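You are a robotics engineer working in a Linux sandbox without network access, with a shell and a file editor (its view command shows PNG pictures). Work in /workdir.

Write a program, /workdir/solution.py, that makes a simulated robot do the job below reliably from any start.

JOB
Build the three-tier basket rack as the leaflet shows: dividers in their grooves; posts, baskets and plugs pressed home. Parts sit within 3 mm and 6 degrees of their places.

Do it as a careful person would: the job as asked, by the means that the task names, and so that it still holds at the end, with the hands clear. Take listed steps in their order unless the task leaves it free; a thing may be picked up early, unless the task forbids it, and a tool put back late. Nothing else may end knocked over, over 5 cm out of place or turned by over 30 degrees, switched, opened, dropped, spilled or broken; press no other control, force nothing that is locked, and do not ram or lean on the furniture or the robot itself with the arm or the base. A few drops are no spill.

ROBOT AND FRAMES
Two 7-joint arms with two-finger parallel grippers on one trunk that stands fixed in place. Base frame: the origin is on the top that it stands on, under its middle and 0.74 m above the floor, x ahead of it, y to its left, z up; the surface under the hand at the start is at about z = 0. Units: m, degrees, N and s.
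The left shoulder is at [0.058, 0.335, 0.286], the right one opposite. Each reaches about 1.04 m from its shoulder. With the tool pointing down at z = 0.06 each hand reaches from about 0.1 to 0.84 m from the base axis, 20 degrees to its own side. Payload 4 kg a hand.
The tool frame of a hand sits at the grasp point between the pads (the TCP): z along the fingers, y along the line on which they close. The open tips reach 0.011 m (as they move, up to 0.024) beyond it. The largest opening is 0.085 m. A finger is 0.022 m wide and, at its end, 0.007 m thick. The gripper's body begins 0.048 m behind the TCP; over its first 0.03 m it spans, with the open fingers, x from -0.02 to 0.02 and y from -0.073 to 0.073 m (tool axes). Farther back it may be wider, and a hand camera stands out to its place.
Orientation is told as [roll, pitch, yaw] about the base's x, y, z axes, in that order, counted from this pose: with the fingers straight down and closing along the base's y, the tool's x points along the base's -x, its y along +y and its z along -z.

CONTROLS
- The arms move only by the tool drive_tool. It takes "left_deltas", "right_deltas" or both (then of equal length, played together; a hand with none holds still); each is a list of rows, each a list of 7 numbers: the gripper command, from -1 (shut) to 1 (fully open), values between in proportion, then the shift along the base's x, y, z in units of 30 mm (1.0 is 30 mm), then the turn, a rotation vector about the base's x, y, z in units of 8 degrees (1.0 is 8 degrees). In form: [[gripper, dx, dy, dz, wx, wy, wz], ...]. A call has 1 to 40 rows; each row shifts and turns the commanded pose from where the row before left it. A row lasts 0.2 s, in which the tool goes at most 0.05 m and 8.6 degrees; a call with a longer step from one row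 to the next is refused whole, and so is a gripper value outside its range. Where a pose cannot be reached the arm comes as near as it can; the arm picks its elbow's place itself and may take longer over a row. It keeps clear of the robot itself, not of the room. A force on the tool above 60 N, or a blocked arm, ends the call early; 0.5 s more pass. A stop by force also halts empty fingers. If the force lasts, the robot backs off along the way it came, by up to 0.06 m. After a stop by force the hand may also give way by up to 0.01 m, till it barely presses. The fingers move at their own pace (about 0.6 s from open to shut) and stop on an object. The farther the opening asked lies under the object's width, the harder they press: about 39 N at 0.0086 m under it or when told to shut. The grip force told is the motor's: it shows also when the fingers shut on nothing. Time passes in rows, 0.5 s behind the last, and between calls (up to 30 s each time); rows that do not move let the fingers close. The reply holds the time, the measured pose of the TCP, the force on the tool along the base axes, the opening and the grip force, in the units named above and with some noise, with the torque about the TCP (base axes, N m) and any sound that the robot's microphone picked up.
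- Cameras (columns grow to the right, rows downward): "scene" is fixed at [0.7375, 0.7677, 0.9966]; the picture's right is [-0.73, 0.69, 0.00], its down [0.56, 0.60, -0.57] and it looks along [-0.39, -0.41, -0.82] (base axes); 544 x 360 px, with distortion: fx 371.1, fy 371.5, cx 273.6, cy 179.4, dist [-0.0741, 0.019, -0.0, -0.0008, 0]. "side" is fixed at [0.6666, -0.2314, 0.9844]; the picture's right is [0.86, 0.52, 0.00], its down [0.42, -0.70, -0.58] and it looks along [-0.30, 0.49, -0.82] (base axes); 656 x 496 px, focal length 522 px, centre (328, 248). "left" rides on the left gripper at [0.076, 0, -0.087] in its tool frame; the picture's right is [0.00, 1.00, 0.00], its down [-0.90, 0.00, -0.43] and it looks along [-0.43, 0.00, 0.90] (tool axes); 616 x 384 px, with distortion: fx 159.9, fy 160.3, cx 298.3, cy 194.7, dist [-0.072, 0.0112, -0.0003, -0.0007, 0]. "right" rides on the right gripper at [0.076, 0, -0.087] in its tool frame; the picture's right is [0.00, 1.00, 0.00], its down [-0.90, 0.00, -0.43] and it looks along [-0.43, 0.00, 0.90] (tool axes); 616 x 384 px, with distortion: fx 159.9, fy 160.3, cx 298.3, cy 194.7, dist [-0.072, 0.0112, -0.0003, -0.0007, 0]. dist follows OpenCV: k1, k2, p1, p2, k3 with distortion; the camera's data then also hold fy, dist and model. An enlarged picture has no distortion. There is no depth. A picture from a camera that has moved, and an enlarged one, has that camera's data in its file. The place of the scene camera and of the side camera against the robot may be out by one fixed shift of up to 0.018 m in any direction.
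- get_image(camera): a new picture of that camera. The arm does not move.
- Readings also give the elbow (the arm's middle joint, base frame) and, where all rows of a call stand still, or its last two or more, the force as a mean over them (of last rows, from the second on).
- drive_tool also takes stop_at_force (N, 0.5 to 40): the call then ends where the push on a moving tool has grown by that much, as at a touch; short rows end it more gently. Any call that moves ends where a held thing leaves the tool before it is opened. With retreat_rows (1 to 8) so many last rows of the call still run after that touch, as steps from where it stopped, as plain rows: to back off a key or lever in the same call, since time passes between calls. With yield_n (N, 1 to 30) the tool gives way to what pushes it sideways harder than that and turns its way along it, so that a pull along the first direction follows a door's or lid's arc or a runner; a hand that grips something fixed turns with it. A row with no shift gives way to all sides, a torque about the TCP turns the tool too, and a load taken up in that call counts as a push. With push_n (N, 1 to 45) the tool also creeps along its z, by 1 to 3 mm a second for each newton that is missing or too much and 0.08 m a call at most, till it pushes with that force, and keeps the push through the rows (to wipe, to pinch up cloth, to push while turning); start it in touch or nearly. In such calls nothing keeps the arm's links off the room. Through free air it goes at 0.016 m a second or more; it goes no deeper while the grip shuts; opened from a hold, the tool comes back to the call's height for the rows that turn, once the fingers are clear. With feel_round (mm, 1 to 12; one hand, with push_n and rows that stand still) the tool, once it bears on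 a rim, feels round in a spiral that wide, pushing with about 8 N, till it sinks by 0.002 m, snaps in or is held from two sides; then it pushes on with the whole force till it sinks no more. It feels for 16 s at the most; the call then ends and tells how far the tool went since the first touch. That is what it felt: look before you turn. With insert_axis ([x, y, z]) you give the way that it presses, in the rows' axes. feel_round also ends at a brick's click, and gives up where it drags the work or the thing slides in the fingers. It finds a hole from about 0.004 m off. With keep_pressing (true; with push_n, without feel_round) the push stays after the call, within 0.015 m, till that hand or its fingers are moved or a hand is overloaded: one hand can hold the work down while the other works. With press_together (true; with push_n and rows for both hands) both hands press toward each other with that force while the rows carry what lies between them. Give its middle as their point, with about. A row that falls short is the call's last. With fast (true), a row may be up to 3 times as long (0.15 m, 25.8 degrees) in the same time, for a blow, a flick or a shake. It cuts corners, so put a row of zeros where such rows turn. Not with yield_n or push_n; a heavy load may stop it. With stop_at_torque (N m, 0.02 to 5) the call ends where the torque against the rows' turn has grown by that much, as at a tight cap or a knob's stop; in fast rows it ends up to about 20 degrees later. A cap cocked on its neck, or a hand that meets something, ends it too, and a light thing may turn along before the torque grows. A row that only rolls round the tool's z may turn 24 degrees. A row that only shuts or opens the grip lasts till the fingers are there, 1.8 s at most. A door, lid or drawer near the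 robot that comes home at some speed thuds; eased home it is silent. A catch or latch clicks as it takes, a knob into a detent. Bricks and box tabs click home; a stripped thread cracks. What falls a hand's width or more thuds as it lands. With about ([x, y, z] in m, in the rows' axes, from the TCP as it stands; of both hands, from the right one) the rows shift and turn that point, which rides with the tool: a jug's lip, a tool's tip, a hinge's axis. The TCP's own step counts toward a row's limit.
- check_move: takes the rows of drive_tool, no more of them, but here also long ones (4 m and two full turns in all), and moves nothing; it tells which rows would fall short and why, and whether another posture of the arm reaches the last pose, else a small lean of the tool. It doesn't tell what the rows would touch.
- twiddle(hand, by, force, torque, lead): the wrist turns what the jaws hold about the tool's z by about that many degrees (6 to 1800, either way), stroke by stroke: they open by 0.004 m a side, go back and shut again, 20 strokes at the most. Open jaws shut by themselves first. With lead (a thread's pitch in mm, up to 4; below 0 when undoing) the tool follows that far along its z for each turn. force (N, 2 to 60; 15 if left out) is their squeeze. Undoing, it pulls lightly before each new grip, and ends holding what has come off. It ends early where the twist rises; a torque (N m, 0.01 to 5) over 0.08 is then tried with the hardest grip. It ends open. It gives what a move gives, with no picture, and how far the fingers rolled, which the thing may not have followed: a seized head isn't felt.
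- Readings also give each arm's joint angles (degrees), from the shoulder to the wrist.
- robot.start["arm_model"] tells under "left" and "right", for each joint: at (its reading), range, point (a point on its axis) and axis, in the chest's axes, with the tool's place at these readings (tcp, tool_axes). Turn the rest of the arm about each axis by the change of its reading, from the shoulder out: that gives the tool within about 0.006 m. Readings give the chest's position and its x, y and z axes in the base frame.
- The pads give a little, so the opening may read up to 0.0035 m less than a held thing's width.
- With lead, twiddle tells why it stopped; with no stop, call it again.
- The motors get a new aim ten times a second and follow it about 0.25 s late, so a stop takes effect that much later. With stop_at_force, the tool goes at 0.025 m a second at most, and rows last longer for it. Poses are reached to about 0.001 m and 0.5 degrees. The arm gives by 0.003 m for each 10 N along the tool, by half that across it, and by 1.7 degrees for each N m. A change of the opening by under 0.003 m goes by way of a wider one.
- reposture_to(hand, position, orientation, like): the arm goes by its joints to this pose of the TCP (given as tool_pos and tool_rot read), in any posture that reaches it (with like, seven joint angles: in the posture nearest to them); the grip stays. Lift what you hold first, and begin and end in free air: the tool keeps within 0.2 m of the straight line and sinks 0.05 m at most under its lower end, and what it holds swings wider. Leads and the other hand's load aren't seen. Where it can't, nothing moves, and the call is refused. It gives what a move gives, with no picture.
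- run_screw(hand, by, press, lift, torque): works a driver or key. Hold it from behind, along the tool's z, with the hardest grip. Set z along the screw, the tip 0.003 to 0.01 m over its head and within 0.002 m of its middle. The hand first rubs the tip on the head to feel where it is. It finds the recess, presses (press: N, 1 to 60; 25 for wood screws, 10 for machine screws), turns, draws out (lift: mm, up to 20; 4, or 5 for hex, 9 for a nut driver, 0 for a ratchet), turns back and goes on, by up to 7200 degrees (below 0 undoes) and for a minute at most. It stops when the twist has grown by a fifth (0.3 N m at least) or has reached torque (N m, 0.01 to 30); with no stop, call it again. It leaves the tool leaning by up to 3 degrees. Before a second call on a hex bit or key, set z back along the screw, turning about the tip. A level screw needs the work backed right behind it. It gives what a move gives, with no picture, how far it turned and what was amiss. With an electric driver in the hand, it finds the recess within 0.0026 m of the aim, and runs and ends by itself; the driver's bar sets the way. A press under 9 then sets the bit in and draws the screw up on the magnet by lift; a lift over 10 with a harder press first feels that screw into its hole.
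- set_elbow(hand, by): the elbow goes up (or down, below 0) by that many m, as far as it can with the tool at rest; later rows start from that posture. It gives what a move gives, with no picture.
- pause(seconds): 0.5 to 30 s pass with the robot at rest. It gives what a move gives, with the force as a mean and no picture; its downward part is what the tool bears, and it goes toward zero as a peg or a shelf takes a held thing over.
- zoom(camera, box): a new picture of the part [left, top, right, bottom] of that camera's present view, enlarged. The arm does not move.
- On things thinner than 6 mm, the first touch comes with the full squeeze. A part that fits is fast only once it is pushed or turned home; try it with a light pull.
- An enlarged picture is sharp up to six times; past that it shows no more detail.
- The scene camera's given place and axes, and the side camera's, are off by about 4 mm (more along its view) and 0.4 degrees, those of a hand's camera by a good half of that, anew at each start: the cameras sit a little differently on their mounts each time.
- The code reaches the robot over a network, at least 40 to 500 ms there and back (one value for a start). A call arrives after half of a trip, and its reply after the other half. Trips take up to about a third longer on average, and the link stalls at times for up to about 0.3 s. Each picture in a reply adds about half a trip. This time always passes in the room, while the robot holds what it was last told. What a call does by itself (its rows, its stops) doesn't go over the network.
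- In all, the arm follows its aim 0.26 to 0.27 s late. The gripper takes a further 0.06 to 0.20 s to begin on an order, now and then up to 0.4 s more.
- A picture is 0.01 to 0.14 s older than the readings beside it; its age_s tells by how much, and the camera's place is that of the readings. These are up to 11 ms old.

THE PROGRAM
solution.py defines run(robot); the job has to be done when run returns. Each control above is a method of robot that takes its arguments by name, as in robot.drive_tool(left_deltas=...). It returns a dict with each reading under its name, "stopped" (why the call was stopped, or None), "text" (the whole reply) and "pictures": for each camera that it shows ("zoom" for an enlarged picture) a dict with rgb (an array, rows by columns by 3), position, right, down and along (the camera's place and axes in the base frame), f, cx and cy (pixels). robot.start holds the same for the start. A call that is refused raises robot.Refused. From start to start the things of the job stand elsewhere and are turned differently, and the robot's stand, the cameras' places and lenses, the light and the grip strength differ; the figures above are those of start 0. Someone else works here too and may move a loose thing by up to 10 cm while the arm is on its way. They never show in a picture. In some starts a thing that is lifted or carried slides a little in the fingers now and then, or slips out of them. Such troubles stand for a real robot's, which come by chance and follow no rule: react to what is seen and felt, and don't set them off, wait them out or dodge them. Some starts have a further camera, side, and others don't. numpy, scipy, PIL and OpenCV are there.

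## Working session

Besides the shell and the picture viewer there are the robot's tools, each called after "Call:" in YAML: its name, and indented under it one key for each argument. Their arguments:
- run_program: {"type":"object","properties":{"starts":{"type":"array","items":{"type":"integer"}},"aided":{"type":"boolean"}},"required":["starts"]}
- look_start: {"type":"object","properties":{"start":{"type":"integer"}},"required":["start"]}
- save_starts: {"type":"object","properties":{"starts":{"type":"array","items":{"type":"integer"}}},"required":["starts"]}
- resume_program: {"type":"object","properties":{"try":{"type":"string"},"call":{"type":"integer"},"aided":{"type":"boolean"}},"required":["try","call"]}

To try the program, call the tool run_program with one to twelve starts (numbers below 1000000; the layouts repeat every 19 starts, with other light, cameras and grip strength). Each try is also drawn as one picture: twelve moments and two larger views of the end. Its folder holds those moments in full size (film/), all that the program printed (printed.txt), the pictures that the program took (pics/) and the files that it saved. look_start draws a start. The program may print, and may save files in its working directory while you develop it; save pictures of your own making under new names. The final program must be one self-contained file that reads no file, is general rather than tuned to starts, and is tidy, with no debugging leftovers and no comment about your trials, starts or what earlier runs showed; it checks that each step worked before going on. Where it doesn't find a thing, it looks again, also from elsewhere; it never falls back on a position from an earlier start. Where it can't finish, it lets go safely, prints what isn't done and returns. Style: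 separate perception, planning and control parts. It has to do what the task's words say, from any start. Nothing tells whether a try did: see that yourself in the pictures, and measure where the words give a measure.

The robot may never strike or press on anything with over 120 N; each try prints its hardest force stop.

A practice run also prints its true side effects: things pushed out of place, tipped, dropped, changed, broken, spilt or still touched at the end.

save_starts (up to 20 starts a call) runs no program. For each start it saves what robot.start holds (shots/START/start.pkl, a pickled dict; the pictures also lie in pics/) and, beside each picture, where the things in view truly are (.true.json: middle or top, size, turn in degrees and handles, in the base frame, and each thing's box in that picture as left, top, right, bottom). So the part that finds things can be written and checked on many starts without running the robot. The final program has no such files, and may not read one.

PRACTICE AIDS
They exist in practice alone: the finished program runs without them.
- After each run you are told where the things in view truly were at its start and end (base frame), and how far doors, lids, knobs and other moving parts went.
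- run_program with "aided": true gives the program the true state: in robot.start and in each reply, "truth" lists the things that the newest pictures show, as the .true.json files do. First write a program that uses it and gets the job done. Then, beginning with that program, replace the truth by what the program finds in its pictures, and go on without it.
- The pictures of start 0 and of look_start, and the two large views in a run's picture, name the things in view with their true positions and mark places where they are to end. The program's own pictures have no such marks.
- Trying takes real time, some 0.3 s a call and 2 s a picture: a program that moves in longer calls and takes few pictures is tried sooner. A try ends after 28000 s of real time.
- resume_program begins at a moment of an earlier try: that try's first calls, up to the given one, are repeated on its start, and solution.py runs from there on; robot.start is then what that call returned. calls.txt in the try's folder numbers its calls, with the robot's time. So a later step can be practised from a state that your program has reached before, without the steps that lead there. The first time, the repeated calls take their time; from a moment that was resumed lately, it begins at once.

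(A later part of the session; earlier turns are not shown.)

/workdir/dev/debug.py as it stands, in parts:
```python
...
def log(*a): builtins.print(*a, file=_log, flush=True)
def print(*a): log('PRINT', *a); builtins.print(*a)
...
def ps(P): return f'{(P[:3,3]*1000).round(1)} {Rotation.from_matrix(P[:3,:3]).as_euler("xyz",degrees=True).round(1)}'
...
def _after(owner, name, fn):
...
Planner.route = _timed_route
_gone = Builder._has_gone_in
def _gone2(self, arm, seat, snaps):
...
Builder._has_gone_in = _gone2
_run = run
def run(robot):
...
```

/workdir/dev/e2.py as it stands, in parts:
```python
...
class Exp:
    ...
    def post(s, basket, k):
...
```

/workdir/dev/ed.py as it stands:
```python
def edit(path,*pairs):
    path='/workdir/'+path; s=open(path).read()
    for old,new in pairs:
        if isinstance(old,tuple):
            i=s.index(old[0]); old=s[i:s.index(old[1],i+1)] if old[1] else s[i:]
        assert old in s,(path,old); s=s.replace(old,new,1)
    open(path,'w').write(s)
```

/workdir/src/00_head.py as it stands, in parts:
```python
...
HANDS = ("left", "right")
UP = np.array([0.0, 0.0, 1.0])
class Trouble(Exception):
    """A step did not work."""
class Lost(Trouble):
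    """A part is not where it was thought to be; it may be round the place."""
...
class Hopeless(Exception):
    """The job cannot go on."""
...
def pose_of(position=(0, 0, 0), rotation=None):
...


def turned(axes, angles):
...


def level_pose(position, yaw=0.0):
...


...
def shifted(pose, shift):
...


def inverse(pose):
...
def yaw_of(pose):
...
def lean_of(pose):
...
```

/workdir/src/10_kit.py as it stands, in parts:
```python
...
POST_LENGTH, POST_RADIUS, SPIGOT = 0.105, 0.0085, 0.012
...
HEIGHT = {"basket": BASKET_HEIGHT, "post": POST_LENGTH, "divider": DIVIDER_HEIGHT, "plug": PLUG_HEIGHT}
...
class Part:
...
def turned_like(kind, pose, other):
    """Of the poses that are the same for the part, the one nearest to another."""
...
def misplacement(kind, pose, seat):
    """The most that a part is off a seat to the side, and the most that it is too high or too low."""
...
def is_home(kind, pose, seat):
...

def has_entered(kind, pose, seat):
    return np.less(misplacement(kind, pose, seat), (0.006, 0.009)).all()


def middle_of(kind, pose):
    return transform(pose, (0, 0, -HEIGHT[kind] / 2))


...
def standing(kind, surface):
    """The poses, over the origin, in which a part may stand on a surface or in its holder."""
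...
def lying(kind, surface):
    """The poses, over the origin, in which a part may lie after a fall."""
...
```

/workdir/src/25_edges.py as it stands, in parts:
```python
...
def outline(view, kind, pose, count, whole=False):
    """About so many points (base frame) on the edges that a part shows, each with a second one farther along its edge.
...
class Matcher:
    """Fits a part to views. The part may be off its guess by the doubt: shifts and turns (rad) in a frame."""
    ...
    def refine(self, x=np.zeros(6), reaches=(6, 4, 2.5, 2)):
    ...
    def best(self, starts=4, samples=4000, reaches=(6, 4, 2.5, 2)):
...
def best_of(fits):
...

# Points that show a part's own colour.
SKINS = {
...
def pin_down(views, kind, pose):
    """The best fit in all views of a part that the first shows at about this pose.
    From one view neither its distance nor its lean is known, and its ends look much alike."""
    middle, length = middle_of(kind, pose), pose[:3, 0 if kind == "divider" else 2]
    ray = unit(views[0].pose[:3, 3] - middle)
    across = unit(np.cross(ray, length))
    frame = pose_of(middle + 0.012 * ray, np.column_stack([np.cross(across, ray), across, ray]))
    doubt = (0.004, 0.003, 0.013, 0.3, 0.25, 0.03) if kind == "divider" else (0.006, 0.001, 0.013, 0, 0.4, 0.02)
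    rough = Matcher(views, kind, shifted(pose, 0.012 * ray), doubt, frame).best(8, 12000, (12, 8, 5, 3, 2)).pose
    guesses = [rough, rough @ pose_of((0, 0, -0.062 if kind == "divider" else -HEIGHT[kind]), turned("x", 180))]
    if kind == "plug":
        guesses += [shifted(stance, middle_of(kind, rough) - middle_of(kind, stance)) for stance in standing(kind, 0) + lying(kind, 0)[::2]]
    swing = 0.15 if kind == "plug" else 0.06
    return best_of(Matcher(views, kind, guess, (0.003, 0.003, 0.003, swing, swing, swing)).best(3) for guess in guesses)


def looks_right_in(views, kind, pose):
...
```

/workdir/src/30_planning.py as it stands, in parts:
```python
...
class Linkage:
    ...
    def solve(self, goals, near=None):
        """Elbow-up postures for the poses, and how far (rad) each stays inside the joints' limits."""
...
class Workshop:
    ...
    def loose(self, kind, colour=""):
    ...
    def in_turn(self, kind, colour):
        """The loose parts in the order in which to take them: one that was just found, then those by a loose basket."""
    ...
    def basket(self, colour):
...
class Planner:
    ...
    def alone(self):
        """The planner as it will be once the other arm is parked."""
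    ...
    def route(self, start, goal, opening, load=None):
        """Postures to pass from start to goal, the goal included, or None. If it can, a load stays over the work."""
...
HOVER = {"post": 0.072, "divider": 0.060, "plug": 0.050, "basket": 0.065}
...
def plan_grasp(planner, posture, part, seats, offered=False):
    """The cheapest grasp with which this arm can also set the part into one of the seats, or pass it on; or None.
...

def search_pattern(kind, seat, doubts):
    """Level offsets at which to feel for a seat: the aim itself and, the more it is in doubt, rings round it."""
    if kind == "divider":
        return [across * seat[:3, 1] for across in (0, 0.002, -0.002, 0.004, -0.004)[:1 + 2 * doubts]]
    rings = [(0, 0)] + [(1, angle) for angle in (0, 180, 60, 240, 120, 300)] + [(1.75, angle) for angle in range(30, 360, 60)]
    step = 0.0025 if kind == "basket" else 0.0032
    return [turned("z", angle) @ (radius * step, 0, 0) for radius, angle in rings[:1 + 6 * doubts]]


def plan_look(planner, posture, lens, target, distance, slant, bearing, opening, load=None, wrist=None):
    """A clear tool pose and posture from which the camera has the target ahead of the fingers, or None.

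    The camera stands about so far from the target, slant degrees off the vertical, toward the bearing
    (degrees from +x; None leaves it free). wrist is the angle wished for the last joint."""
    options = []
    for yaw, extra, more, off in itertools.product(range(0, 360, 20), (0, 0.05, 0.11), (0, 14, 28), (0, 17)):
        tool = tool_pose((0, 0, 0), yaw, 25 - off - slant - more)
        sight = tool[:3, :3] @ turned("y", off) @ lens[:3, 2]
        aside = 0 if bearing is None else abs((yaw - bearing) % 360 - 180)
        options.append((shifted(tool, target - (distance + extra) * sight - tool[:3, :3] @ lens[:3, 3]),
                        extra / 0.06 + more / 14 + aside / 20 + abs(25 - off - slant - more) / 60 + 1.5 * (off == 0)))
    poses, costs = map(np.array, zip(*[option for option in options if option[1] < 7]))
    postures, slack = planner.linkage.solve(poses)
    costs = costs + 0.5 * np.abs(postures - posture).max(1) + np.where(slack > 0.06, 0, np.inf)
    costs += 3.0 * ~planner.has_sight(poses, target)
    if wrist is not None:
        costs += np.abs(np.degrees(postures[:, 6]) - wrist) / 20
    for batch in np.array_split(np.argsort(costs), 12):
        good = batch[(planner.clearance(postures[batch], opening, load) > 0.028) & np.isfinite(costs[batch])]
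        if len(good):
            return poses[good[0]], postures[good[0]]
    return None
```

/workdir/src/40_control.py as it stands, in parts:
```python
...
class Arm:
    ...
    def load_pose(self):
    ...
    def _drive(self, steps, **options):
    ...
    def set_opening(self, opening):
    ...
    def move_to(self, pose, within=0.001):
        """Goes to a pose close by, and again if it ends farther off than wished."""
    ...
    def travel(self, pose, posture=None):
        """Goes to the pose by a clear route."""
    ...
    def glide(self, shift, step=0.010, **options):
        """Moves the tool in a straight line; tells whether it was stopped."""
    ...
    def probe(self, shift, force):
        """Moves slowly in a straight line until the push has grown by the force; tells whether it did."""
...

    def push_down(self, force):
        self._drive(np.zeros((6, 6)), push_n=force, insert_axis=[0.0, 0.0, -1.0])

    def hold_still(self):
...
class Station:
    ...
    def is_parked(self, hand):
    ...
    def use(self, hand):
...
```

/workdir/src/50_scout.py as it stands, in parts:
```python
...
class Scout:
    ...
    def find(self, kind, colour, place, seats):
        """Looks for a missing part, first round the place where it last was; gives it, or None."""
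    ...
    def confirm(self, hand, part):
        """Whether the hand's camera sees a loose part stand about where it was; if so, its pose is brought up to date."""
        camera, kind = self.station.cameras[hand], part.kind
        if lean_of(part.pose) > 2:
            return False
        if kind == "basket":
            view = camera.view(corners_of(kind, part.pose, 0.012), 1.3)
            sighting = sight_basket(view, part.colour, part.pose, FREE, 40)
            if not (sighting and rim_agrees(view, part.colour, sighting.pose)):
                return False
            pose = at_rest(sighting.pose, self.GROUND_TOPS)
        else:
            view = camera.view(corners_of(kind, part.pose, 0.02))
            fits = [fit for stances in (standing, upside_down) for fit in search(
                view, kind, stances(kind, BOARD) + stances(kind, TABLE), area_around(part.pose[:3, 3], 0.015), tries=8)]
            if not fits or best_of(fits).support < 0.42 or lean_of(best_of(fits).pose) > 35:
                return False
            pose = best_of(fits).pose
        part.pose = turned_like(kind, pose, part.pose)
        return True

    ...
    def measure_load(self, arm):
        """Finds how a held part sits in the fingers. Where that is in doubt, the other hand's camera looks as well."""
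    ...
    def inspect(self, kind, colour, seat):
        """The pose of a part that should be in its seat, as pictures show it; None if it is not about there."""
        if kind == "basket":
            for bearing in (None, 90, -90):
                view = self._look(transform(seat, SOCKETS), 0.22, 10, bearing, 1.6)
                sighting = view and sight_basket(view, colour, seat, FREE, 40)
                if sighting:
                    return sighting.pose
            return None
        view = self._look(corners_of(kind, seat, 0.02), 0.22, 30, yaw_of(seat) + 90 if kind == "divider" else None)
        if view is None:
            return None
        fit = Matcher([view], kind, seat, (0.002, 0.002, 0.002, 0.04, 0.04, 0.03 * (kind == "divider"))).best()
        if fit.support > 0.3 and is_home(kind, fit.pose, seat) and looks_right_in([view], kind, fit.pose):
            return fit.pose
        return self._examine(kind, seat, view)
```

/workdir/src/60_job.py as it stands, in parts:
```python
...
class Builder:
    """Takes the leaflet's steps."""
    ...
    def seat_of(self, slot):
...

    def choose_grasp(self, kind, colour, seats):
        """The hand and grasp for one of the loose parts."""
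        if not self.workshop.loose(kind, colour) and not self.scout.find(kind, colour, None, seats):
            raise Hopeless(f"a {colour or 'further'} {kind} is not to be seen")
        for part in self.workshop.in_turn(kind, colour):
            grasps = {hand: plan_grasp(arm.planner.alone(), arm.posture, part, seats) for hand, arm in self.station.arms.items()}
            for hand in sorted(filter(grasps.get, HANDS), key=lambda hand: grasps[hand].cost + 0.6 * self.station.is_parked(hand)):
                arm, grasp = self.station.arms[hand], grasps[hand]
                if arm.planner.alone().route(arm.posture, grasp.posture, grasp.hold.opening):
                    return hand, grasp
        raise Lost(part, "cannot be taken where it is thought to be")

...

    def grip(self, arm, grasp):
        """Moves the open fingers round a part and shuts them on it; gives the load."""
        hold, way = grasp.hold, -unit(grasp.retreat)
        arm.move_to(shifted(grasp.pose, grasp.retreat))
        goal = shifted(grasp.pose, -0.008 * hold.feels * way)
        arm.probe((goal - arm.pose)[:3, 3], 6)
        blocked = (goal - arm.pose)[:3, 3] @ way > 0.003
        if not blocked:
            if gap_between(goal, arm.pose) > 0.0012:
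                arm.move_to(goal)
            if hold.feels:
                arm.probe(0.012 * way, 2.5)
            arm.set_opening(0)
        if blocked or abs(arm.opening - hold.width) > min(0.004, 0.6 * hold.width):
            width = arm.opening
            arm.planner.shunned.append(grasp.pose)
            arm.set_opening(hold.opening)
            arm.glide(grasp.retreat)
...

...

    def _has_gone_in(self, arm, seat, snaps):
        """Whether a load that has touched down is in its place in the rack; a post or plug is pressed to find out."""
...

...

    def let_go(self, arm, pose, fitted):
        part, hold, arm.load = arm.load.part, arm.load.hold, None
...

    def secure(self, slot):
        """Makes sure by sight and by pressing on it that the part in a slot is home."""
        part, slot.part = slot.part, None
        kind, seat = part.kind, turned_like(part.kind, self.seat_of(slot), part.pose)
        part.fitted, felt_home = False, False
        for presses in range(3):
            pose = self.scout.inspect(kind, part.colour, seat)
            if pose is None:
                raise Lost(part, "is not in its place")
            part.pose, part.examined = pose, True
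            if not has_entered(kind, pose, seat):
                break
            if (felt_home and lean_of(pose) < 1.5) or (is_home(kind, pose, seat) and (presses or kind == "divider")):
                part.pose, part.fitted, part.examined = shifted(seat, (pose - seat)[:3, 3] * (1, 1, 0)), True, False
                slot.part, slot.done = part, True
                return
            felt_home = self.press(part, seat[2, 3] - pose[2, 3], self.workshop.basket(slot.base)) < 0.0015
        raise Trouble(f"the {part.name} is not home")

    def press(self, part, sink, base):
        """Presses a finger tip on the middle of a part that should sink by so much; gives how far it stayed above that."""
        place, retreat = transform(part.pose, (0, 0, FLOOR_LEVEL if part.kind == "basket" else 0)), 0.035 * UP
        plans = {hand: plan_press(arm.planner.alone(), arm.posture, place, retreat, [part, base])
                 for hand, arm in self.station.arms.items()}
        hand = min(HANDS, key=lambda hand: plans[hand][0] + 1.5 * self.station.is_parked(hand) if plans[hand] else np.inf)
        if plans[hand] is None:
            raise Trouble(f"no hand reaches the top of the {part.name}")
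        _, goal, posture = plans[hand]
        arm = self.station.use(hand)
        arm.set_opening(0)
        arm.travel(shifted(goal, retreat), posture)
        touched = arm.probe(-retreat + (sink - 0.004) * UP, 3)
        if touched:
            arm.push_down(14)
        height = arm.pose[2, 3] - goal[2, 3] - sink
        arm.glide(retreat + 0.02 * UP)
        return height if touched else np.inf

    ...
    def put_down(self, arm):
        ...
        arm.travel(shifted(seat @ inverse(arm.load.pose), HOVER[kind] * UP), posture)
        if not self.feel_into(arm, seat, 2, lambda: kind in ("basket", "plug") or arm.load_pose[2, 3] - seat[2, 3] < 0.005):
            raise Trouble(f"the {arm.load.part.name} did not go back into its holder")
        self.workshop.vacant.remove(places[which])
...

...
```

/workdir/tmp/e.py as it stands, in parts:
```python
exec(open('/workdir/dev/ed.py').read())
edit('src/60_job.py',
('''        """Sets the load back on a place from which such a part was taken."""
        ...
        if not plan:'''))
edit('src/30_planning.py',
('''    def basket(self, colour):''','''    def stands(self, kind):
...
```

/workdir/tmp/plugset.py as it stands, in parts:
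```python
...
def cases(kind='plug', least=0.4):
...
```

```bash
cd /workdir && cat > tmp/e1.py <<'E'
exec(open('/workdir/dev/ed.py').read())
edit('src/10_kit.py',
 ('''def has_entered(kind, pose, seat):
    return np.less(misplacement(kind, pose, seat), (0.006, 0.009)).all()
''','''def has_entered(kind, pose, seat):
    """A post may lean in its socket."""
    return np.less(misplacement(kind, pose, seat), (0.020 if kind == "post" else 0.007, 0.009)).all()
'''),
 ('''def middle_of(kind, pose):''','''def flipped(kind, pose):
    """The pose, end for end, in which a part looks most like it does in this one."""
    return pose @ pose_of({"post": -POST_LENGTH, "divider": -0.062, "plug": -0.0117}[kind] * UP, turned("x", 180))


def middle_of(kind, pose):'''))
edit('src/25_edges.py',
 ('''# Points that show a part's own colour.''','''def likeliest(views, kind, fits):
    """Of fits in different attitudes, the one that explains most of the views' edges; each view may be a little off."""
    def evidence(view, pose):
        fit = Matcher([view], kind, pose, (0.001, 0.001, 0.001, 0.02, 0.02, 0.02)).refine()
        return (fit.support - 0.25) * len(outline(view, kind, fit.pose, 140)) / 40

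    return max(fits, key=lambda fit: fit.merit + np.mean([evidence(view, fit.pose) for view in views]))


# Points that show a part's own colour.'''),
 ('''    guesses = [rough, rough @ pose_of((0, 0, -0.062 if kind == "divider" else -HEIGHT[kind]), turned("x", 180))]
    if kind == "plug":
        guesses += [shifted(stance, middle_of(kind, rough) - middle_of(kind, stance)) for stance in standing(kind, 0) + lying(kind, 0)[::2]]
    swing = 0.15 if kind == "plug" else 0.06
    return best_of(Matcher(views, kind, guess, (0.003, 0.003, 0.003, swing, swing, swing)).best(3) for guess in guesses)
''','''    stances = standing(kind, 0) + lying(kind, 0)[::2] if kind == "plug" else []
    guesses = [rough, flipped(kind, rough)] + [shifted(stance, middle_of(kind, rough) - middle_of(kind, stance)) for stance in stances]
    doubt = (0.003,) * 3 + (0.15 if kind == "plug" else 0.06,) * 3
    return likeliest(views, kind, [Matcher(views, kind, guess, doubt).best(3) for guess in guesses])
'''))
edit('src/30_planning.py',
 (('def search_pattern(kind, seat, doubts):','def plan_look('),'''def search_pattern(kind, seat, doubts):
    """Level offsets at which to feel for a seat: the aim itself and, the more it is in doubt, places round it."""
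    if kind == "divider":
        return [across * seat[:3, 1] for across in (0, 0.002, -0.002, 0.004, -0.004)[:1 + 2 * doubts]]
    rings = [(0, 0)] + [(0.0032, angle) for angle in (0, 180, 60, 240, 120, 300)] + [(0.0056, angle) for angle in range(30, 360, 60)]
    return [turned("z", angle) @ (radius, 0, 0) for radius, angle in rings[:1 if kind == "basket" else 1 + 6 * doubts]]


'''))
edit('src/40_control.py',
 ('''    def push_down(self, force):
        self._drive(np.zeros((6, 6)), push_n=force, insert_axis=[0.0, 0.0, -1.0])
''','''    def push_down(self, force, steps=np.zeros((6, 6))):
        self._drive(steps, push_n=force, insert_axis=[0.0, 0.0, -1.0])

    def rub(self, radius, force):
        """Pushes down while the tool goes out to a level circle, once round it and back."""
        circle = [radius * turned("z", angle)[:, 0] for angle in range(0, 361, 36)]
        places = np.vstack([np.zeros(3), circle, np.zeros((2, 3))])
        self.push_down(force, np.pad(np.diff(places, axis=0), ((0, 0), (0, 3))))
'''))
edit('src/50_scout.py',
 ('''            if not fits or best_of(fits).support < 0.42 or lean_of(best_of(fits).pose) > 35:
                return False
            pose = best_of(fits).pose
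''','''            fit = fits and likeliest([view], kind, fits)
            if not fit or fit.support < 0.42 or lean_of(fit.pose) > 35:
                return False
            pose = fit.pose
'''),
 ('''        if fit.support > 0.3 and is_home(kind, fit.pose, seat) and looks_right_in([view], kind, fit.pose):
''','''        if kind != "plug" and fit.support > 0.3 and is_home(kind, fit.pose, seat) and looks_right_in([view], kind, fit.pose):
'''))
edit('src/60_job.py',
 (('    def choose_grasp(','    def grip('),'''    def plan_taking(self, part, seats):
        """The hand and grasp that suit a part best, or None."""
        grasps = {hand: plan_grasp(arm.planner.alone(), arm.posture, part, seats) for hand, arm in self.station.arms.items()}
        for hand in sorted(filter(grasps.get, HANDS), key=lambda hand: grasps[hand].cost + 0.6 * self.station.is_parked(hand)):
            arm, grasp = self.station.arms[hand], grasps[hand]
            if arm.planner.alone().route(arm.posture, grasp.posture, grasp.hold.opening):
                return hand, grasp
        return None

    def choose_grasp(self, kind, colour, seats):
        """The hand and grasp for one of the loose parts."""
        if not self.workshop.loose(kind, colour) and not self.scout.find(kind, colour, None, seats):
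            raise Hopeless(f"a {colour or 'further'} {kind} is not to be seen")
        for part in self.workshop.in_turn(kind, colour):
            if plan := self.plan_taking(part, seats):
                return plan
        raise Lost(part, "cannot be taken where it is thought to be")

    def approach(self, hand, grasp, aside=0.0):
        """Brings the open hand to where it starts for a grasp, or so far beside that; gives the arm."""
        arm = self.station.use(hand)
        arm.set_opening(grasp.hold.opening)
        above = shifted(grasp.pose, grasp.retreat + aside * grasp.pose[:3, 1])
        arm.travel(above, arm.linkage.solve(above, near=grasp.posture)[0][0])
        return arm

    def fetch(self, hand, grasp):
        """Takes and lifts a loose part, after a last look at it."""
        part, kind = grasp.part, grasp.part.kind
        arm = self.approach(hand, grasp, 0.06 * (kind == "divider" and not part.examined))
        examined, part.examined = part.examined, False
        if not examined and not self.scout.confirm(hand, part):
            raise Lost(part, "is not where it was seen")
        load = self.grip(arm, grasp)
        self.workshop.vacant.append(Part(kind, part.pose))
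        arm.load, start = load, arm.pose
        if arm.probe(grasp.retreat, 12):
            arm.probe((start - arm.pose)[:3, 3], 4)
            self.let_go(arm, self.workshop.vacant.pop().pose, False)
            raise Lost(part, "does not come free")

'''),
 (('    def _has_gone_in(','    def let_go('),'''    def touch_down(self, arm):
        return arm.probe(-(self.ENTRY[arm.load.part.kind] + 0.015) * UP, 4)

    def goes_in(self, arm, seat, snaps):
        """Lowers the load onto its place in the rack, and tells whether it is in. A basket is rubbed round on the posts
        until it sinks; a post or plug is pressed."""
        kind = arm.load.part.kind
        if kind == "basket":
            arm.push_down(3)
            for radius in (0.0015, 0.0025, 0.0035):
                if arm.load_pose[2, 3] - seat[2, 3] > 0.005:
                    arm.rub(radius, 3)
            self.scout.measure_load(arm)
        elif not self.touch_down(arm):
            return False
        elif kind != "divider":
            arm.push_down(14)
        most = {"basket": 0.006, "divider": 0.008}.get(kind, 0.005)
        return self.station.link.snaps > snaps or misplacement(kind, arm.load_pose, seat)[1] < most

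    def feel_into(self, arm, seat, doubts, goes_in):
        """Tries the load at a seat and round it until it goes in, or is caught there; tells whether it did."""
        kind = arm.load.part.kind
        clear = self.ENTRY[kind] + 0.007
        for offset in search_pattern(kind, seat, doubts):
            start = shifted(seat @ inverse(arm.load.pose), offset + clear * UP)
            arm.move_to(start, 0.0007)
            if goes_in() or arm.probe((start - arm.pose)[2, 3] * UP, 8):
                return True
        arm.glide((HOVER[kind] - clear) * UP)
        return False

    def insert(self, arm, slot, seat):
        """Sets the load into its place and lets go of it there. Only what has snapped home is done with."""
        snaps = self.station.link.snaps
        if not self.feel_into(arm, seat, arm.load.doubts, lambda: self.goes_in(arm, seat, snaps)):
            raise Trouble(f"the {arm.load.part.name} did not go in")
        slot.part = self.let_go(arm, seat, True)
        slot.done = slot.kind in ("post", "plug") and self.station.link.snaps > snaps

'''),
 (('    def secure(','    def press('),'''    def secure(self, slot):
        """Makes sure by sight and by pressing on it that the part in a slot is home."""
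        part, slot.part = slot.part, None
        kind, seat = part.kind, turned_like(part.kind, self.seat_of(slot), part.pose)
        part.fitted, height = False, np.inf
        for _ in range(4):
            pose = self.scout.inspect(kind, part.colour, seat)
            if pose is None:
                raise Lost(part, "is not in its place")
            part.pose, part.examined = pose, True
            if not has_entered(kind, pose, seat):
                break
            if (height < 0.0015 and lean_of(pose) < 1.5) or (is_home(kind, pose, seat) and (height < 0.004 or kind == "divider")):
                part.pose, part.fitted, part.examined = shifted(seat, (pose - seat)[:3, 3] * (1, 1, 0)), True, False
                slot.part, slot.done = part, True
                return
            if kind == "post" and lean_of(pose) > 1.5:
                self.set_straight(part, seat)
            height = self.press(part, seat[2, 3] - pose[2, 3], self.workshop.basket(slot.base))
        raise Trouble(f"the {part.name} is not home")

    def set_straight(self, post, seat):
        """Grips a post that leans in its socket, and stands it upright."""
        plan = self.plan_taking(post, [seat])
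        if plan is None:
            raise Trouble("no hand can get at a post that leans")
        arm, grasp = self.approach(*plan), plan[1]
        load = self.grip(arm, grasp)
        post.pose = turned_like("post", shifted(seat, (post.pose - seat)[2, 3] * UP), post.pose @ grasp.turn)
        try:
            arm.move_to(post.pose @ inverse(load.pose))
        finally:
            arm.set_opening(grasp.hold.opening)
            arm.glide(grasp.retreat)

'''),
 ('''        if not self.feel_into(arm, seat, 2, lambda: kind in ("basket", "plug") or arm.load_pose[2, 3] - seat[2, 3] < 0.005):
''','''        most = 0.005 if kind in ("post", "divider") else np.inf
        if not self.feel_into(arm, seat, 2, lambda: self.touch_down(arm) and arm.load_pose[2, 3] - seat[2, 3] < most):
'''))
edit('dev/debug.py',(('_gone = Builder._has_gone_in','_run = run'),'''_gone = Builder.goes_in
def _gone2(self, arm, seat, snaps):
    r = _gone(self, arm, seat, snaps)
    log('  @entered', arm.load.part.kind, r, 'at', ((arm.load_pose - seat)[:3, 3] * 1000).round(1)); return r
Builder.goes_in = _gone2
_after(Builder, 'set_straight', lambda r, s, p, seat: ps(p.pose))
'''))
E
python tmp/e1.py && dev/build /dev/null && cat dev/drops.py dev/fake.py
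```

```text
2384 solution.py


# deliberate drops, to practise the recovery
DROP = {"divider": 0.45, "post": 0.3, "basket": 0.35, "plug": 0.55}
Builder.MOST_FAILURES = 16
_rng = [None]
def _release(arm, shift):
    load = arm.load; arm.load = None
    log('  @DROP', load.part.name, 'at', (arm.pose @ load.pose)[:3, 3])
    arm.command = float(np.interp(load.hold.width + 0.02, arm.OPENINGS, arm.COMMANDS)); arm._drive(np.tile(np.r_[shift, 0, 0, 0] / 3, (3, 1)))
    arm.load = load; arm.set_opening(0)
_travel = Arm.travel
def _travel2(self, pose, posture=None):
    load = self.load
    if _rng[0] is None: _rng[0] = np.random.default_rng(int(abs(self.link.robot.start['left_tool_pos'][0]) * 1e4) + SEED)
    rng = _rng[0]
    if load and not getattr(load.part, 'seen', False) and not load.doubts and not load.hold.passing:
        load.part.seen = True
        if rng.random() < DROP[load.part.kind]:
            route = [self.posture] + self.planner.route(self.posture, posture, self.opening, load)
            ends = np.cumsum([0] + [np.abs(b - a).max() for a, b in zip(route, route[1:])])
            u = np.clip(rng.uniform(-0.05, 1.1), 0, 1) * ends[-1]
            at = lambda u: np.array([np.interp(u, ends, column) for column in np.array(route).T])
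            for e, q in zip(ends[1:], route[1:]):
                if e < u: self._reposture(self.linkage.forward(q)[0][0], q)
            if u > 0: self._reposture(self.linkage.forward(at(u))[0][0], at(u))
            ahead = self.linkage.forward(at(u + 0.12))[0][0][:3, 3] - self.pose[:3, 3]
            _release(self, ahead * (u > 0))
    return _travel(self, pose, posture)
Arm.travel = _travel2
_find = Scout.find
def _find2(self, *a):
    r = _find(self, *a)
    if r: r.seen = True
    return r
Scout.find = _find2
CAP = 1800
def _build(self):
    self.scout.survey()
    failures, trouble = Counter(), None
    while slots := self.due_slots:
        if self.station.link.readings['t'] > CAP: raise Hopeless('time cap')
        try:
            try:
                if trouble: self.recover(trouble, slots)
                elif any(slot.part for slot in slots): self.secure(next(slot for slot in slots if slot.part))
                else: self.fill_one(slots)
                trouble = None
            except Trouble as new:
                trouble = new; key = (slots[0].name, len(slots)); failures[key] += 1
                print(f"{slots[0].name}: {trouble}")
                if failures[key] > 5: raise Hopeless("a step keeps failing")
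        except Hopeless as e:
            print('GIVEN UP', slots[0].name, e)
            raise
Builder.build = _build
SEED = 0
"""dry run of the job with an ideal robot and given perception: python dev/fake.py 0,1,2"""
import sys,os,pickle,numpy as np,time,glob,json
os.makedirs('/workdir/tmp/fake',exist_ok=True); os.chdir('/workdir/tmp/fake')
SRC=''.join(open(f).read() for f in sorted(glob.glob('/workdir/src/*.py')))
exec(SRC+''.join(open('/workdir/dev/'+f).read() for f in os.environ.get('EXTRA','').split()))
class Fake:
    class Refused(Exception): pass
    def __init__(s,n):
        s.start=pickle.load(open(f'/workdir/shots/{n}/start.pkl','rb')); s.r=dict(s.start); s.r['text']=''; s.L={h:Linkage(s.start,h) for h in HANDS}
        s.q={h:np.radians(s.start[h+'_joint angles']) for h in HANDS}; s.width={h:0 for h in HANDS}; s.far=0; s.high=0; s.pics=0
    def out(s,h):
        P=s.L[h].forward(s.q[h])[0][0]
        s.r[h+'_tool_pos']=P[:3,3].round(4).tolist(); s.r[h+'_tool_rot']=Rotation.from_matrix(P[:3,:3]@FINGERS_DOWN).as_euler('xyz',degrees=True).round(1).tolist(); s.r[h+'_joint angles']=np.degrees(s.q[h]).round(1).tolist()
        if B and B[0].loaded_arm: s.far=max(s.far,P[0,3]); s.high=max(s.high,P[2,3])
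        return dict(s.r,pictures={})
    def reposture_to(s,hand,position,orientation,like):
        s.r['text']=''; s.r['stopped']=None; s.r['t']+=0.8+0.052*np.abs(np.array(like)-np.degrees(s.q[hand])).max(); s.q[hand]=np.radians(like); return s.out(hand)
    def drive_tool(s,left_deltas=None,right_deltas=None,**kw):
        h='left' if left_deltas else 'right'; rows=np.array(left_deltas or right_deltas); P=s.L[h].forward(s.q[h])[0][0]
        d=rows[:,1:4].sum(0)*0.03; s.r['stopped']=None; arm=B[0].station.arms[h]
        if kw.get('stop_at_force') in (3,4) and d[2]<0: d[2]+=0.008 if kw['stop_at_force']==4 else 0.004; s.r['stopped']='force'
        if kw.get('stop_at_force')==2.5: d*=0.75
        P[:3,3]+=d; s.q[h]=s.L[h].solve(P,near=s.q[h])[0][0]; s.r['t']+=0.2*len(rows)+0.7
        s.r['text']='heard: snap' if 'push_n' in kw else ''
        s.r[h+'_grip_width']=max(s.width[h],float(np.interp(rows[-1,0],Arm.COMMANDS,Arm.OPENINGS)))
        if rows[-1,0]>-1 and s.held.get(h): s.width[h]=0
        s.held[h]=rows[-1,0]==-1 and s.width[h]>0
        return s.out(h)
    held={}
    def zoom(s,camera,box):
        s.pics+=1; p=dict(s.start['pictures'][camera]); p['rgb']=p['rgb']*0; return dict(s.r,pictures={'zoom':p})
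B=[]
def truth(n):
    T={}
    for f in glob.glob(f'/workdir/shots/{n}/pics/*.true.json'):
        j=json.load(open(f))
        for t in (j if isinstance(j,list) else next(v for v in j.values() if isinstance(v,list))): T[t['name'],tuple(t['centre'])]=t
    return list(T.values())
def setup(n,R,plugs):
    T=truth(n); dx=0.05*(n==12)
    def tp(t):
        k=[k for k in HEIGHT if k in t['name']][0]; return level_pose(np.array(t['centre'])+(0,0,HEIGHT[k]/2),t['yaw']-90*(k=='divider'))
    def nb(s,colour,views):
        t=[t for t in T if colour in t['name']]
        if colour=='blue': s.workshop.add(Part('basket',s._calibrate(level_pose((0.218+dx,0.3,BLUE_TOP),90)),'blue',True))
        else: s.workshop.add(Part('basket',tp(t[0]) if t else level_pose((0.218+dx,0.62,0.06),90),colour))
    def note(s,kind,fits):
        P={'post':[level_pose((x+dx,y,0.1195)) for x in (.35,.415) for y in (-.105,-.059,-.013,.033)],'divider':[level_pose((.385+dx,y,.061)) for y in (.55,.595,.64,.685)],
           'plug':([tp(t) for t in T if 'plug' in t['name']]+[level_pose(p) for p in plugs])[:4]}[kind]
        rng=np.random.default_rng(n)
        for i,p in enumerate(P):
            s.workshop.add(Part(kind,p))
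            if FALL and i%2==0:
                while True:
                    q=shifted(lying(kind,BOARD)[-rng.integers(1,18)*(1 if kind=='plug' else 2) if i else -1],(rng.uniform(.12,.46),rng.uniform(-.1,.6),0))
                    if len(s.workshop.near(middle_of(kind,q),0.03 if kind=='plug' else 0.06))==1: break
                [x for x in s.workshop.parts if x.kind==kind][-1].pose=q
    globals()['search']=lambda *a,**k: []
    Scout.inspect=lambda s,kind,c,seat: seat
    def fd(s,kind,c,place,seats): print('FIND',kind); return None
    Scout.find=fd
    Scout._note_basket=nb; Scout._note=note
    Scout.confirm=lambda s,h,p: True
    Scout.measure_basket=lambda *a,**k: None
    Scout.measure_load=lambda *a,**k: None
    def cal(s,pose):
        for hand in HANDS:
            s.station.use(hand)
            for wrist, distance, slant in ((-100, 0.20, 10), (-30, 0.27, 45), (35, 0.32, 8), (100, 0.22, 30)):
                if not s.station.look(hand, transform(pose, BASKET_HULL), distance, slant, wrist=wrist): print('no calib look',hand,wrist)
        return pose
    Scout._calibrate=cal
    Matcher.best=lambda s,*a: Fit(s._pose(np.zeros(6)),1,1)
    Builder.__init__=lambda s,r,o=INIT: (o(s,r),B.insert(0,s))[0]
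    def cg(s,*a,o=CG,**k):
        t=time.time(); r=o(s,*a,**k); pass
        if V: print(f"t={R.r['t']:.0f} {r[1].part.name} {r[1].part.pose[:3,3].round(3)} {r[0]} hold {r[1].hold.cost:.2f} cost {r[1].cost:.2f} ({time.time()-t:.1f}s) far {R.far:.2f} high {R.high:.2f}"); R.far=R.high=0
        R.costs.append(f'{r[0][0]}{r[1].cost:.1f}'); return r
    Builder.choose_grasp=cg
    def gr(s,arm,grasp,o=GR):
        R.width[arm.hand]=grasp.hold.width; return o(s,arm,grasp)
    Builder.grip=gr
    def pr(s,*a,o=PR,**k): o(s,*a,**k); return 0
    Builder.press=pr
INIT,CG,PR,GR=Builder.__init__,Builder.choose_grasp,Builder.press,Builder.grip
FALL=os.environ.get('FALL')
if __name__=='__main__':
  V=len(sys.argv)>2
  for n in eval(f'[{sys.argv[1]}]'):
    R=Fake(n); R.costs=[]; B.clear(); setup(n,R,[(0.171,0.147,0.035),(0.488,-0.151,0.023),(0.323,0.308,0.035),(0.49,0.437,0.023)])
    t=time.time(); run(R); print(n,' '.join(R.costs),f"sim {R.r['t']:.0f} wall {time.time()-t:.0f} pics {R.pics} far {R.far:.2f}")
```

```bash
cd /workdir && cat > tmp/e2.py <<'E'
exec(open('/workdir/dev/ed.py').read())
edit('src/60_job.py',('''        post.pose = turned_like("post", shifted(seat, (post.pose - seat)[2, 3] * UP), post.pose @ grasp.turn)
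''','''        post.pose = level_pose((*seat[:2, 3], post.pose[2, 3]), yaw_of(post.pose @ grasp.turn))
'''))
E
python tmp/e2.py; cat > tmp/plug3.py <<'E'
__name__='x'
exec(open('/workdir/tmp/plugset.py').read())
kind=sys.argv[1]
for i,(name,zs,P,vs,mid,lean) in enumerate(cases(kind)):
    fits=[Matcher(vs,kind,g,(0.003,0.003,0.003,.06,.06,.06)).best(3) for g in (P,flipped(kind,P))]
    def evidence(view, pose):
        fit = Matcher([view], kind, pose, (0.001, 0.001, 0.001, 0.02, 0.02, 0.02)).refine()
        return (fit.support - 0.25) * len(outline(view, kind, fit.pose, 140)) / 40
    print(kind,name,zs[-1][0],f'lean {lean_of(P):.0f}',' | '.join(f'm={f.merit:.2f} e={np.mean([evidence(v,f.pose) for v in vs]):.2f}' for f in fits), 'SAME' if likeliest(vs,kind,fits) is fits[0] else 'FLIP',flush=True)
E
export OMP_NUM_THREADS=1; (python tmp/plug3.py post > tmp/p1.txt &  python tmp/plug3.py divider > tmp/p2.txt; wait); cat tmp/p1.txt tmp/p2.txt
```

```text
post 016_start10 147 lean 90 m=0.50 e=0.87 | m=0.44 e=0.68 SAME
post 016_start10 162 lean 90 m=0.48 e=0.74 | m=0.41 e=0.53 SAME
post 016_start10 185 lean 0 m=0.49 e=1.37 | m=0.40 e=0.92 SAME
post 016_start12 140 lean 0 m=0.72 e=1.58 | m=0.53 e=1.02 SAME
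post 016_start12 172 lean 0 m=0.67 e=1.33 | m=0.50 e=0.91 SAME
post 016_start12 207 lean 0 m=0.74 e=1.70 | m=0.54 e=1.15 SAME
post 016_start12 380 lean 90 m=0.82 e=1.97 | m=0.66 e=1.40 SAME
post 016_start13 151 lean 0 m=0.50 e=1.33 | m=0.38 e=0.83 SAME
post 016_start13 186 lean 1 m=0.56 e=1.43 | m=0.43 e=0.93 SAME
post 016_start13 478 lean 0 m=0.67 e=1.54 | m=0.52 e=1.00 SAME
post 016_start13 511 lean 90 m=0.63 e=1.91 | m=0.54 e=1.48 SAME
post 016_start13 529 lean 90 m=0.72 e=1.88 | m=0.62 e=1.45 SAME
post 016_start16 205 lean 0 m=0.67 e=1.36 | m=0.51 e=0.88 SAME
post 016_start16 256 lean 0 m=0.66 e=1.48 | m=0.52 e=1.05 SAME
post 016_start17 220 lean 0 m=0.55 e=1.49 | m=0.40 e=0.90 SAME
post 016_start17 433 lean 90 m=0.38 e=0.61 | m=0.39 e=0.60 SAME
post 016_start17 569 lean 90 m=0.87 e=2.03 | m=0.71 e=1.51 SAME
post 016_start18 256 lean 84 m=0.63 e=1.25 | m=0.57 e=1.06 SAME
post 016_start18 380 lean 90 m=0.62 e=1.52 | m=0.52 e=1.11 SAME
post 016_start18 425 lean 0 m=0.56 e=1.70 | m=0.46 e=1.09 SAME
post 016_start4 331 lean 90 m=0.64 e=1.91 | m=0.54 e=1.41 SAME
post 016_start4 393 lean 90 m=0.72 e=1.95 | m=0.61 e=1.54 SAME
post 016_start4 553 lean 0 m=0.58 e=1.70 | m=0.43 e=1.05 SAME
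post 016_start5 370 lean 90 m=0.58 e=1.19 | m=0.49 e=0.86 SAME
post 016_start5 555 lean 90 m=0.46 e=0.72 | m=0.42 e=0.61 SAME
post 016_start5 577 lean 0 m=0.53 e=1.53 | m=0.41 e=0.96 SAME
post 016_start5 691 lean 90 m=0.39 e=0.49 | m=0.39 e=0.49 SAME
post 016_start6 438 lean 90 m=0.40 e=0.52 | m=0.38 e=0.50 SAME
post 016_start6 523 lean 90 m=0.58 e=1.16 | m=0.49 e=0.85 SAME
post 016_start7 176 lean 0 m=0.70 e=1.45 | m=0.55 e=1.06 SAME
post 016_start8 345 lean 11 m=0.61 e=1.45 | m=0.43 e=0.96 SAME
post 016_start8 381 lean 0 m=0.53 e=1.63 | m=0.42 e=1.06 SAME
post 016_start9 178 lean 0 m=0.72 e=1.51 | m=0.55 e=1.01 SAME
post 016_start9 309 lean 0 m=0.65 e=1.47 | m=0.52 e=1.03 SAME
post 017_start14 78 lean 0 m=0.54 e=1.52 | m=0.42 e=0.95 SAME
post 017_start16 225 lean 4 m=0.58 e=1.11 | m=0.42 e=0.69 SAME
post 017_start16 233 lean 4 m=0.64 e=1.34 | m=0.49 e=0.87 SAME
post 017_start16 242 lean 3 m=0.57 e=1.11 | m=0.44 e=0.64 SAME
post 017_start16 259 lean 5 m=0.63 e=1.29 | m=0.47 e=0.82 SAME
post 017_start16 276 lean 5 m=0.66 e=1.42 | m=0.49 e=0.91 SAME
post 017_start16 590 lean 90 m=0.44 e=0.65 | m=0.42 e=0.60 SAME
post 017_start9 141 lean 0 m=0.54 e=1.49 | m=0.39 e=0.87 SAME
divider 016_start10 93 lean 0 m=0.51 e=0.70 | m=0.46 e=0.59 SAME
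divider 016_start10 407 lean 62 m=0.55 e=1.05 | m=0.46 e=0.75 SAME
divider 016_start10 415 lean 62 m=0.55 e=1.04 | m=0.44 e=0.70 SAME
divider 016_start10 423 lean 62 m=0.56 e=1.06 | m=0.46 e=0.74 SAME
divider 016_start10 431 lean 62 m=0.55 e=1.03 | m=0.46 e=0.66 SAME
divider 016_start10 439 lean 62 m=0.55 e=1.04 | m=0.45 e=0.71 SAME
divider 016_start12 90 lean 90 m=0.70 e=1.46 | m=0.55 e=1.08 SAME
divider 016_start12 313 lean 90 m=0.65 e=1.47 | m=0.52 e=0.96 SAME
divider 016_start12 326 lean 90 m=0.67 e=1.48 | m=0.53 e=0.96 SAME
divider 016_start13 101 lean 0 m=0.58 e=1.05 | m=0.51 e=0.84 SAME
divider 016_start13 359 lean 87 m=0.54 e=1.15 | m=0.43 e=0.71 SAME
divider 016_start13 449 lean 88 m=0.57 e=1.18 | m=0.46 e=0.77 SAME
divider 016_start13 619 lean 90 m=0.52 e=1.15 | m=0.39 e=0.57 SAME
divider 016_start13 641 lean 90 m=0.52 e=1.12 | m=0.40 e=0.58 SAME
divider 016_start16 104 lean 25 m=0.55 e=0.80 | m=0.41 e=0.45 SAME
divider 016_start16 133 lean 1 m=0.55 e=0.82 | m=0.50 e=0.77 SAME
divider 016_start16 146 lean 1 m=0.53 e=0.84 | m=0.49 e=0.72 SAME
divider 016_start16 165 lean 25 m=0.53 e=0.78 | m=0.40 e=0.44 SAME
divider 016_start16 184 lean 26 m=0.43 e=0.60 | m=0.35 e=0.38 SAME
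divider 016_start17 326 lean 1 m=0.50 e=0.83 | m=0.45 e=0.62 SAME
divider 016_start18 64 lean 72 m=0.51 e=1.14 | m=0.42 e=0.64 SAME
divider 016_start18 96 lean 0 m=0.51 e=0.87 | m=0.48 e=0.76 SAME
divider 016_start4 217 lean 0 m=0.56 e=0.87 | m=0.45 e=0.60 SAME
divider 016_start4 244 lean 4 m=0.41 e=0.50 | m=0.34 e=0.40 SAME
divider 016_start4 262 lean 1 m=0.48 e=0.73 | m=0.40 e=0.52 SAME
divider 016_start4 471 lean 1 m=0.47 e=0.71 | m=0.39 e=0.50 SAME
divider 016_start4 491 lean 0 m=0.46 e=0.58 | m=0.43 e=0.64 FLIP
divider 016_start4 643 lean 1 m=0.47 e=0.71 | m=0.47 e=0.68 SAME
divider 016_start5 306 lean 23 m=0.51 e=0.78 | m=0.40 e=0.45 SAME
divider 016_start6 328 lean 90 m=0.58 e=1.28 | m=0.44 e=0.70 SAME
divider 016_start6 590 lean 0 m=0.68 e=1.24 | m=0.49 e=0.72 SAME
divider 016_start7 111 lean 94 m=0.60 e=1.26 | m=0.47 e=0.75 SAME
divider 016_start7 402 lean 0 m=0.51 e=0.81 | m=0.42 e=0.52 SAME
divider 016_start8 95 lean 63 m=0.59 e=1.11 | m=0.46 e=0.65 SAME
divider 016_start8 114 lean 63 m=0.53 e=1.02 | m=0.42 e=0.60 SAME
divider 016_start8 153 lean 0 m=0.54 e=0.97 | m=0.49 e=0.74 SAME
divider 016_start8 304 lean 90 m=0.69 e=1.52 | m=0.54 e=0.99 SAME
divider 016_start8 506 lean 90 m=0.60 e=1.45 | m=0.44 e=0.81 SAME
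divider 016_start9 245 lean 0 m=0.55 e=0.97 | m=0.48 e=0.75 SAME
divider 016_start9 386 lean 0 m=0.53 e=0.98 | m=0.42 e=0.68 SAME
```

```bash
cd /workdir && cat > tmp/e2.py <<'E'
exec(open('/workdir/dev/ed.py').read())
edit('src/25_edges.py',('''    stances = standing(kind, 0) + lying(kind, 0)[::2] if kind == "plug" else []
    guesses = [rough, flipped(kind, rough)] + [shifted(stance, middle_of(kind, rough) - middle_of(kind, stance)) for stance in stances]
''','''    guesses = [guess for guess in (rough, flipped(kind, rough)) if kind == "plug" or lean_of(guess) < 160]
    for stance in standing(kind, 0) + lying(kind, 0)[::2] if kind == "plug" else ():
        guesses.append(shifted(stance, middle_of(kind, rough) - middle_of(kind, stance)))
'''))
E
python tmp/e2.py; export OMP_NUM_THREADS=1; (EXTRA="debug.py" python -u dev/fake.py 0,4 > tmp/p1.txt 2>&1 & FALL=1 python -u dev/fake.py 1 > tmp/p2.txt 2>&1; wait); cat tmp/p1.txt tmp/p2.txt | cut -c1-300; grep -c Traceback tmp/fake/log.txt; dev/build /dev/null
```

```text
The rack is built.
0 l2.7 l3.0 l1.4 l1.6 l2.0 l2.7 l1.5 l1.7 l1.4 l1.5 l1.6 l2.0 l0.9 l1.4 l3.1 l0.9 l0.7 l2.1 sim 681 wall 63 pics 34 far 0.49
The rack is built.
4 l2.7 l3.0 l1.6 l1.6 l2.2 l3.3 l1.7 l1.7 l1.3 l1.5 l1.6 l1.9 l0.9 l1.4 l2.2 l3.2 l0.7 l2.2 sim 689 wall 44 pics 34 far 0.49
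The rack is built.
1 r4.2 l2.3 l3.6 r3.6 l2.2 l2.0 l1.7 l1.6 l1.3 l1.4 l1.6 l1.9 l1.0 l1.4 l2.6 r2.4 l0.6 r0.9 sim 915 wall 78 pics 34 far 0.54
0
2385 solution.py
```

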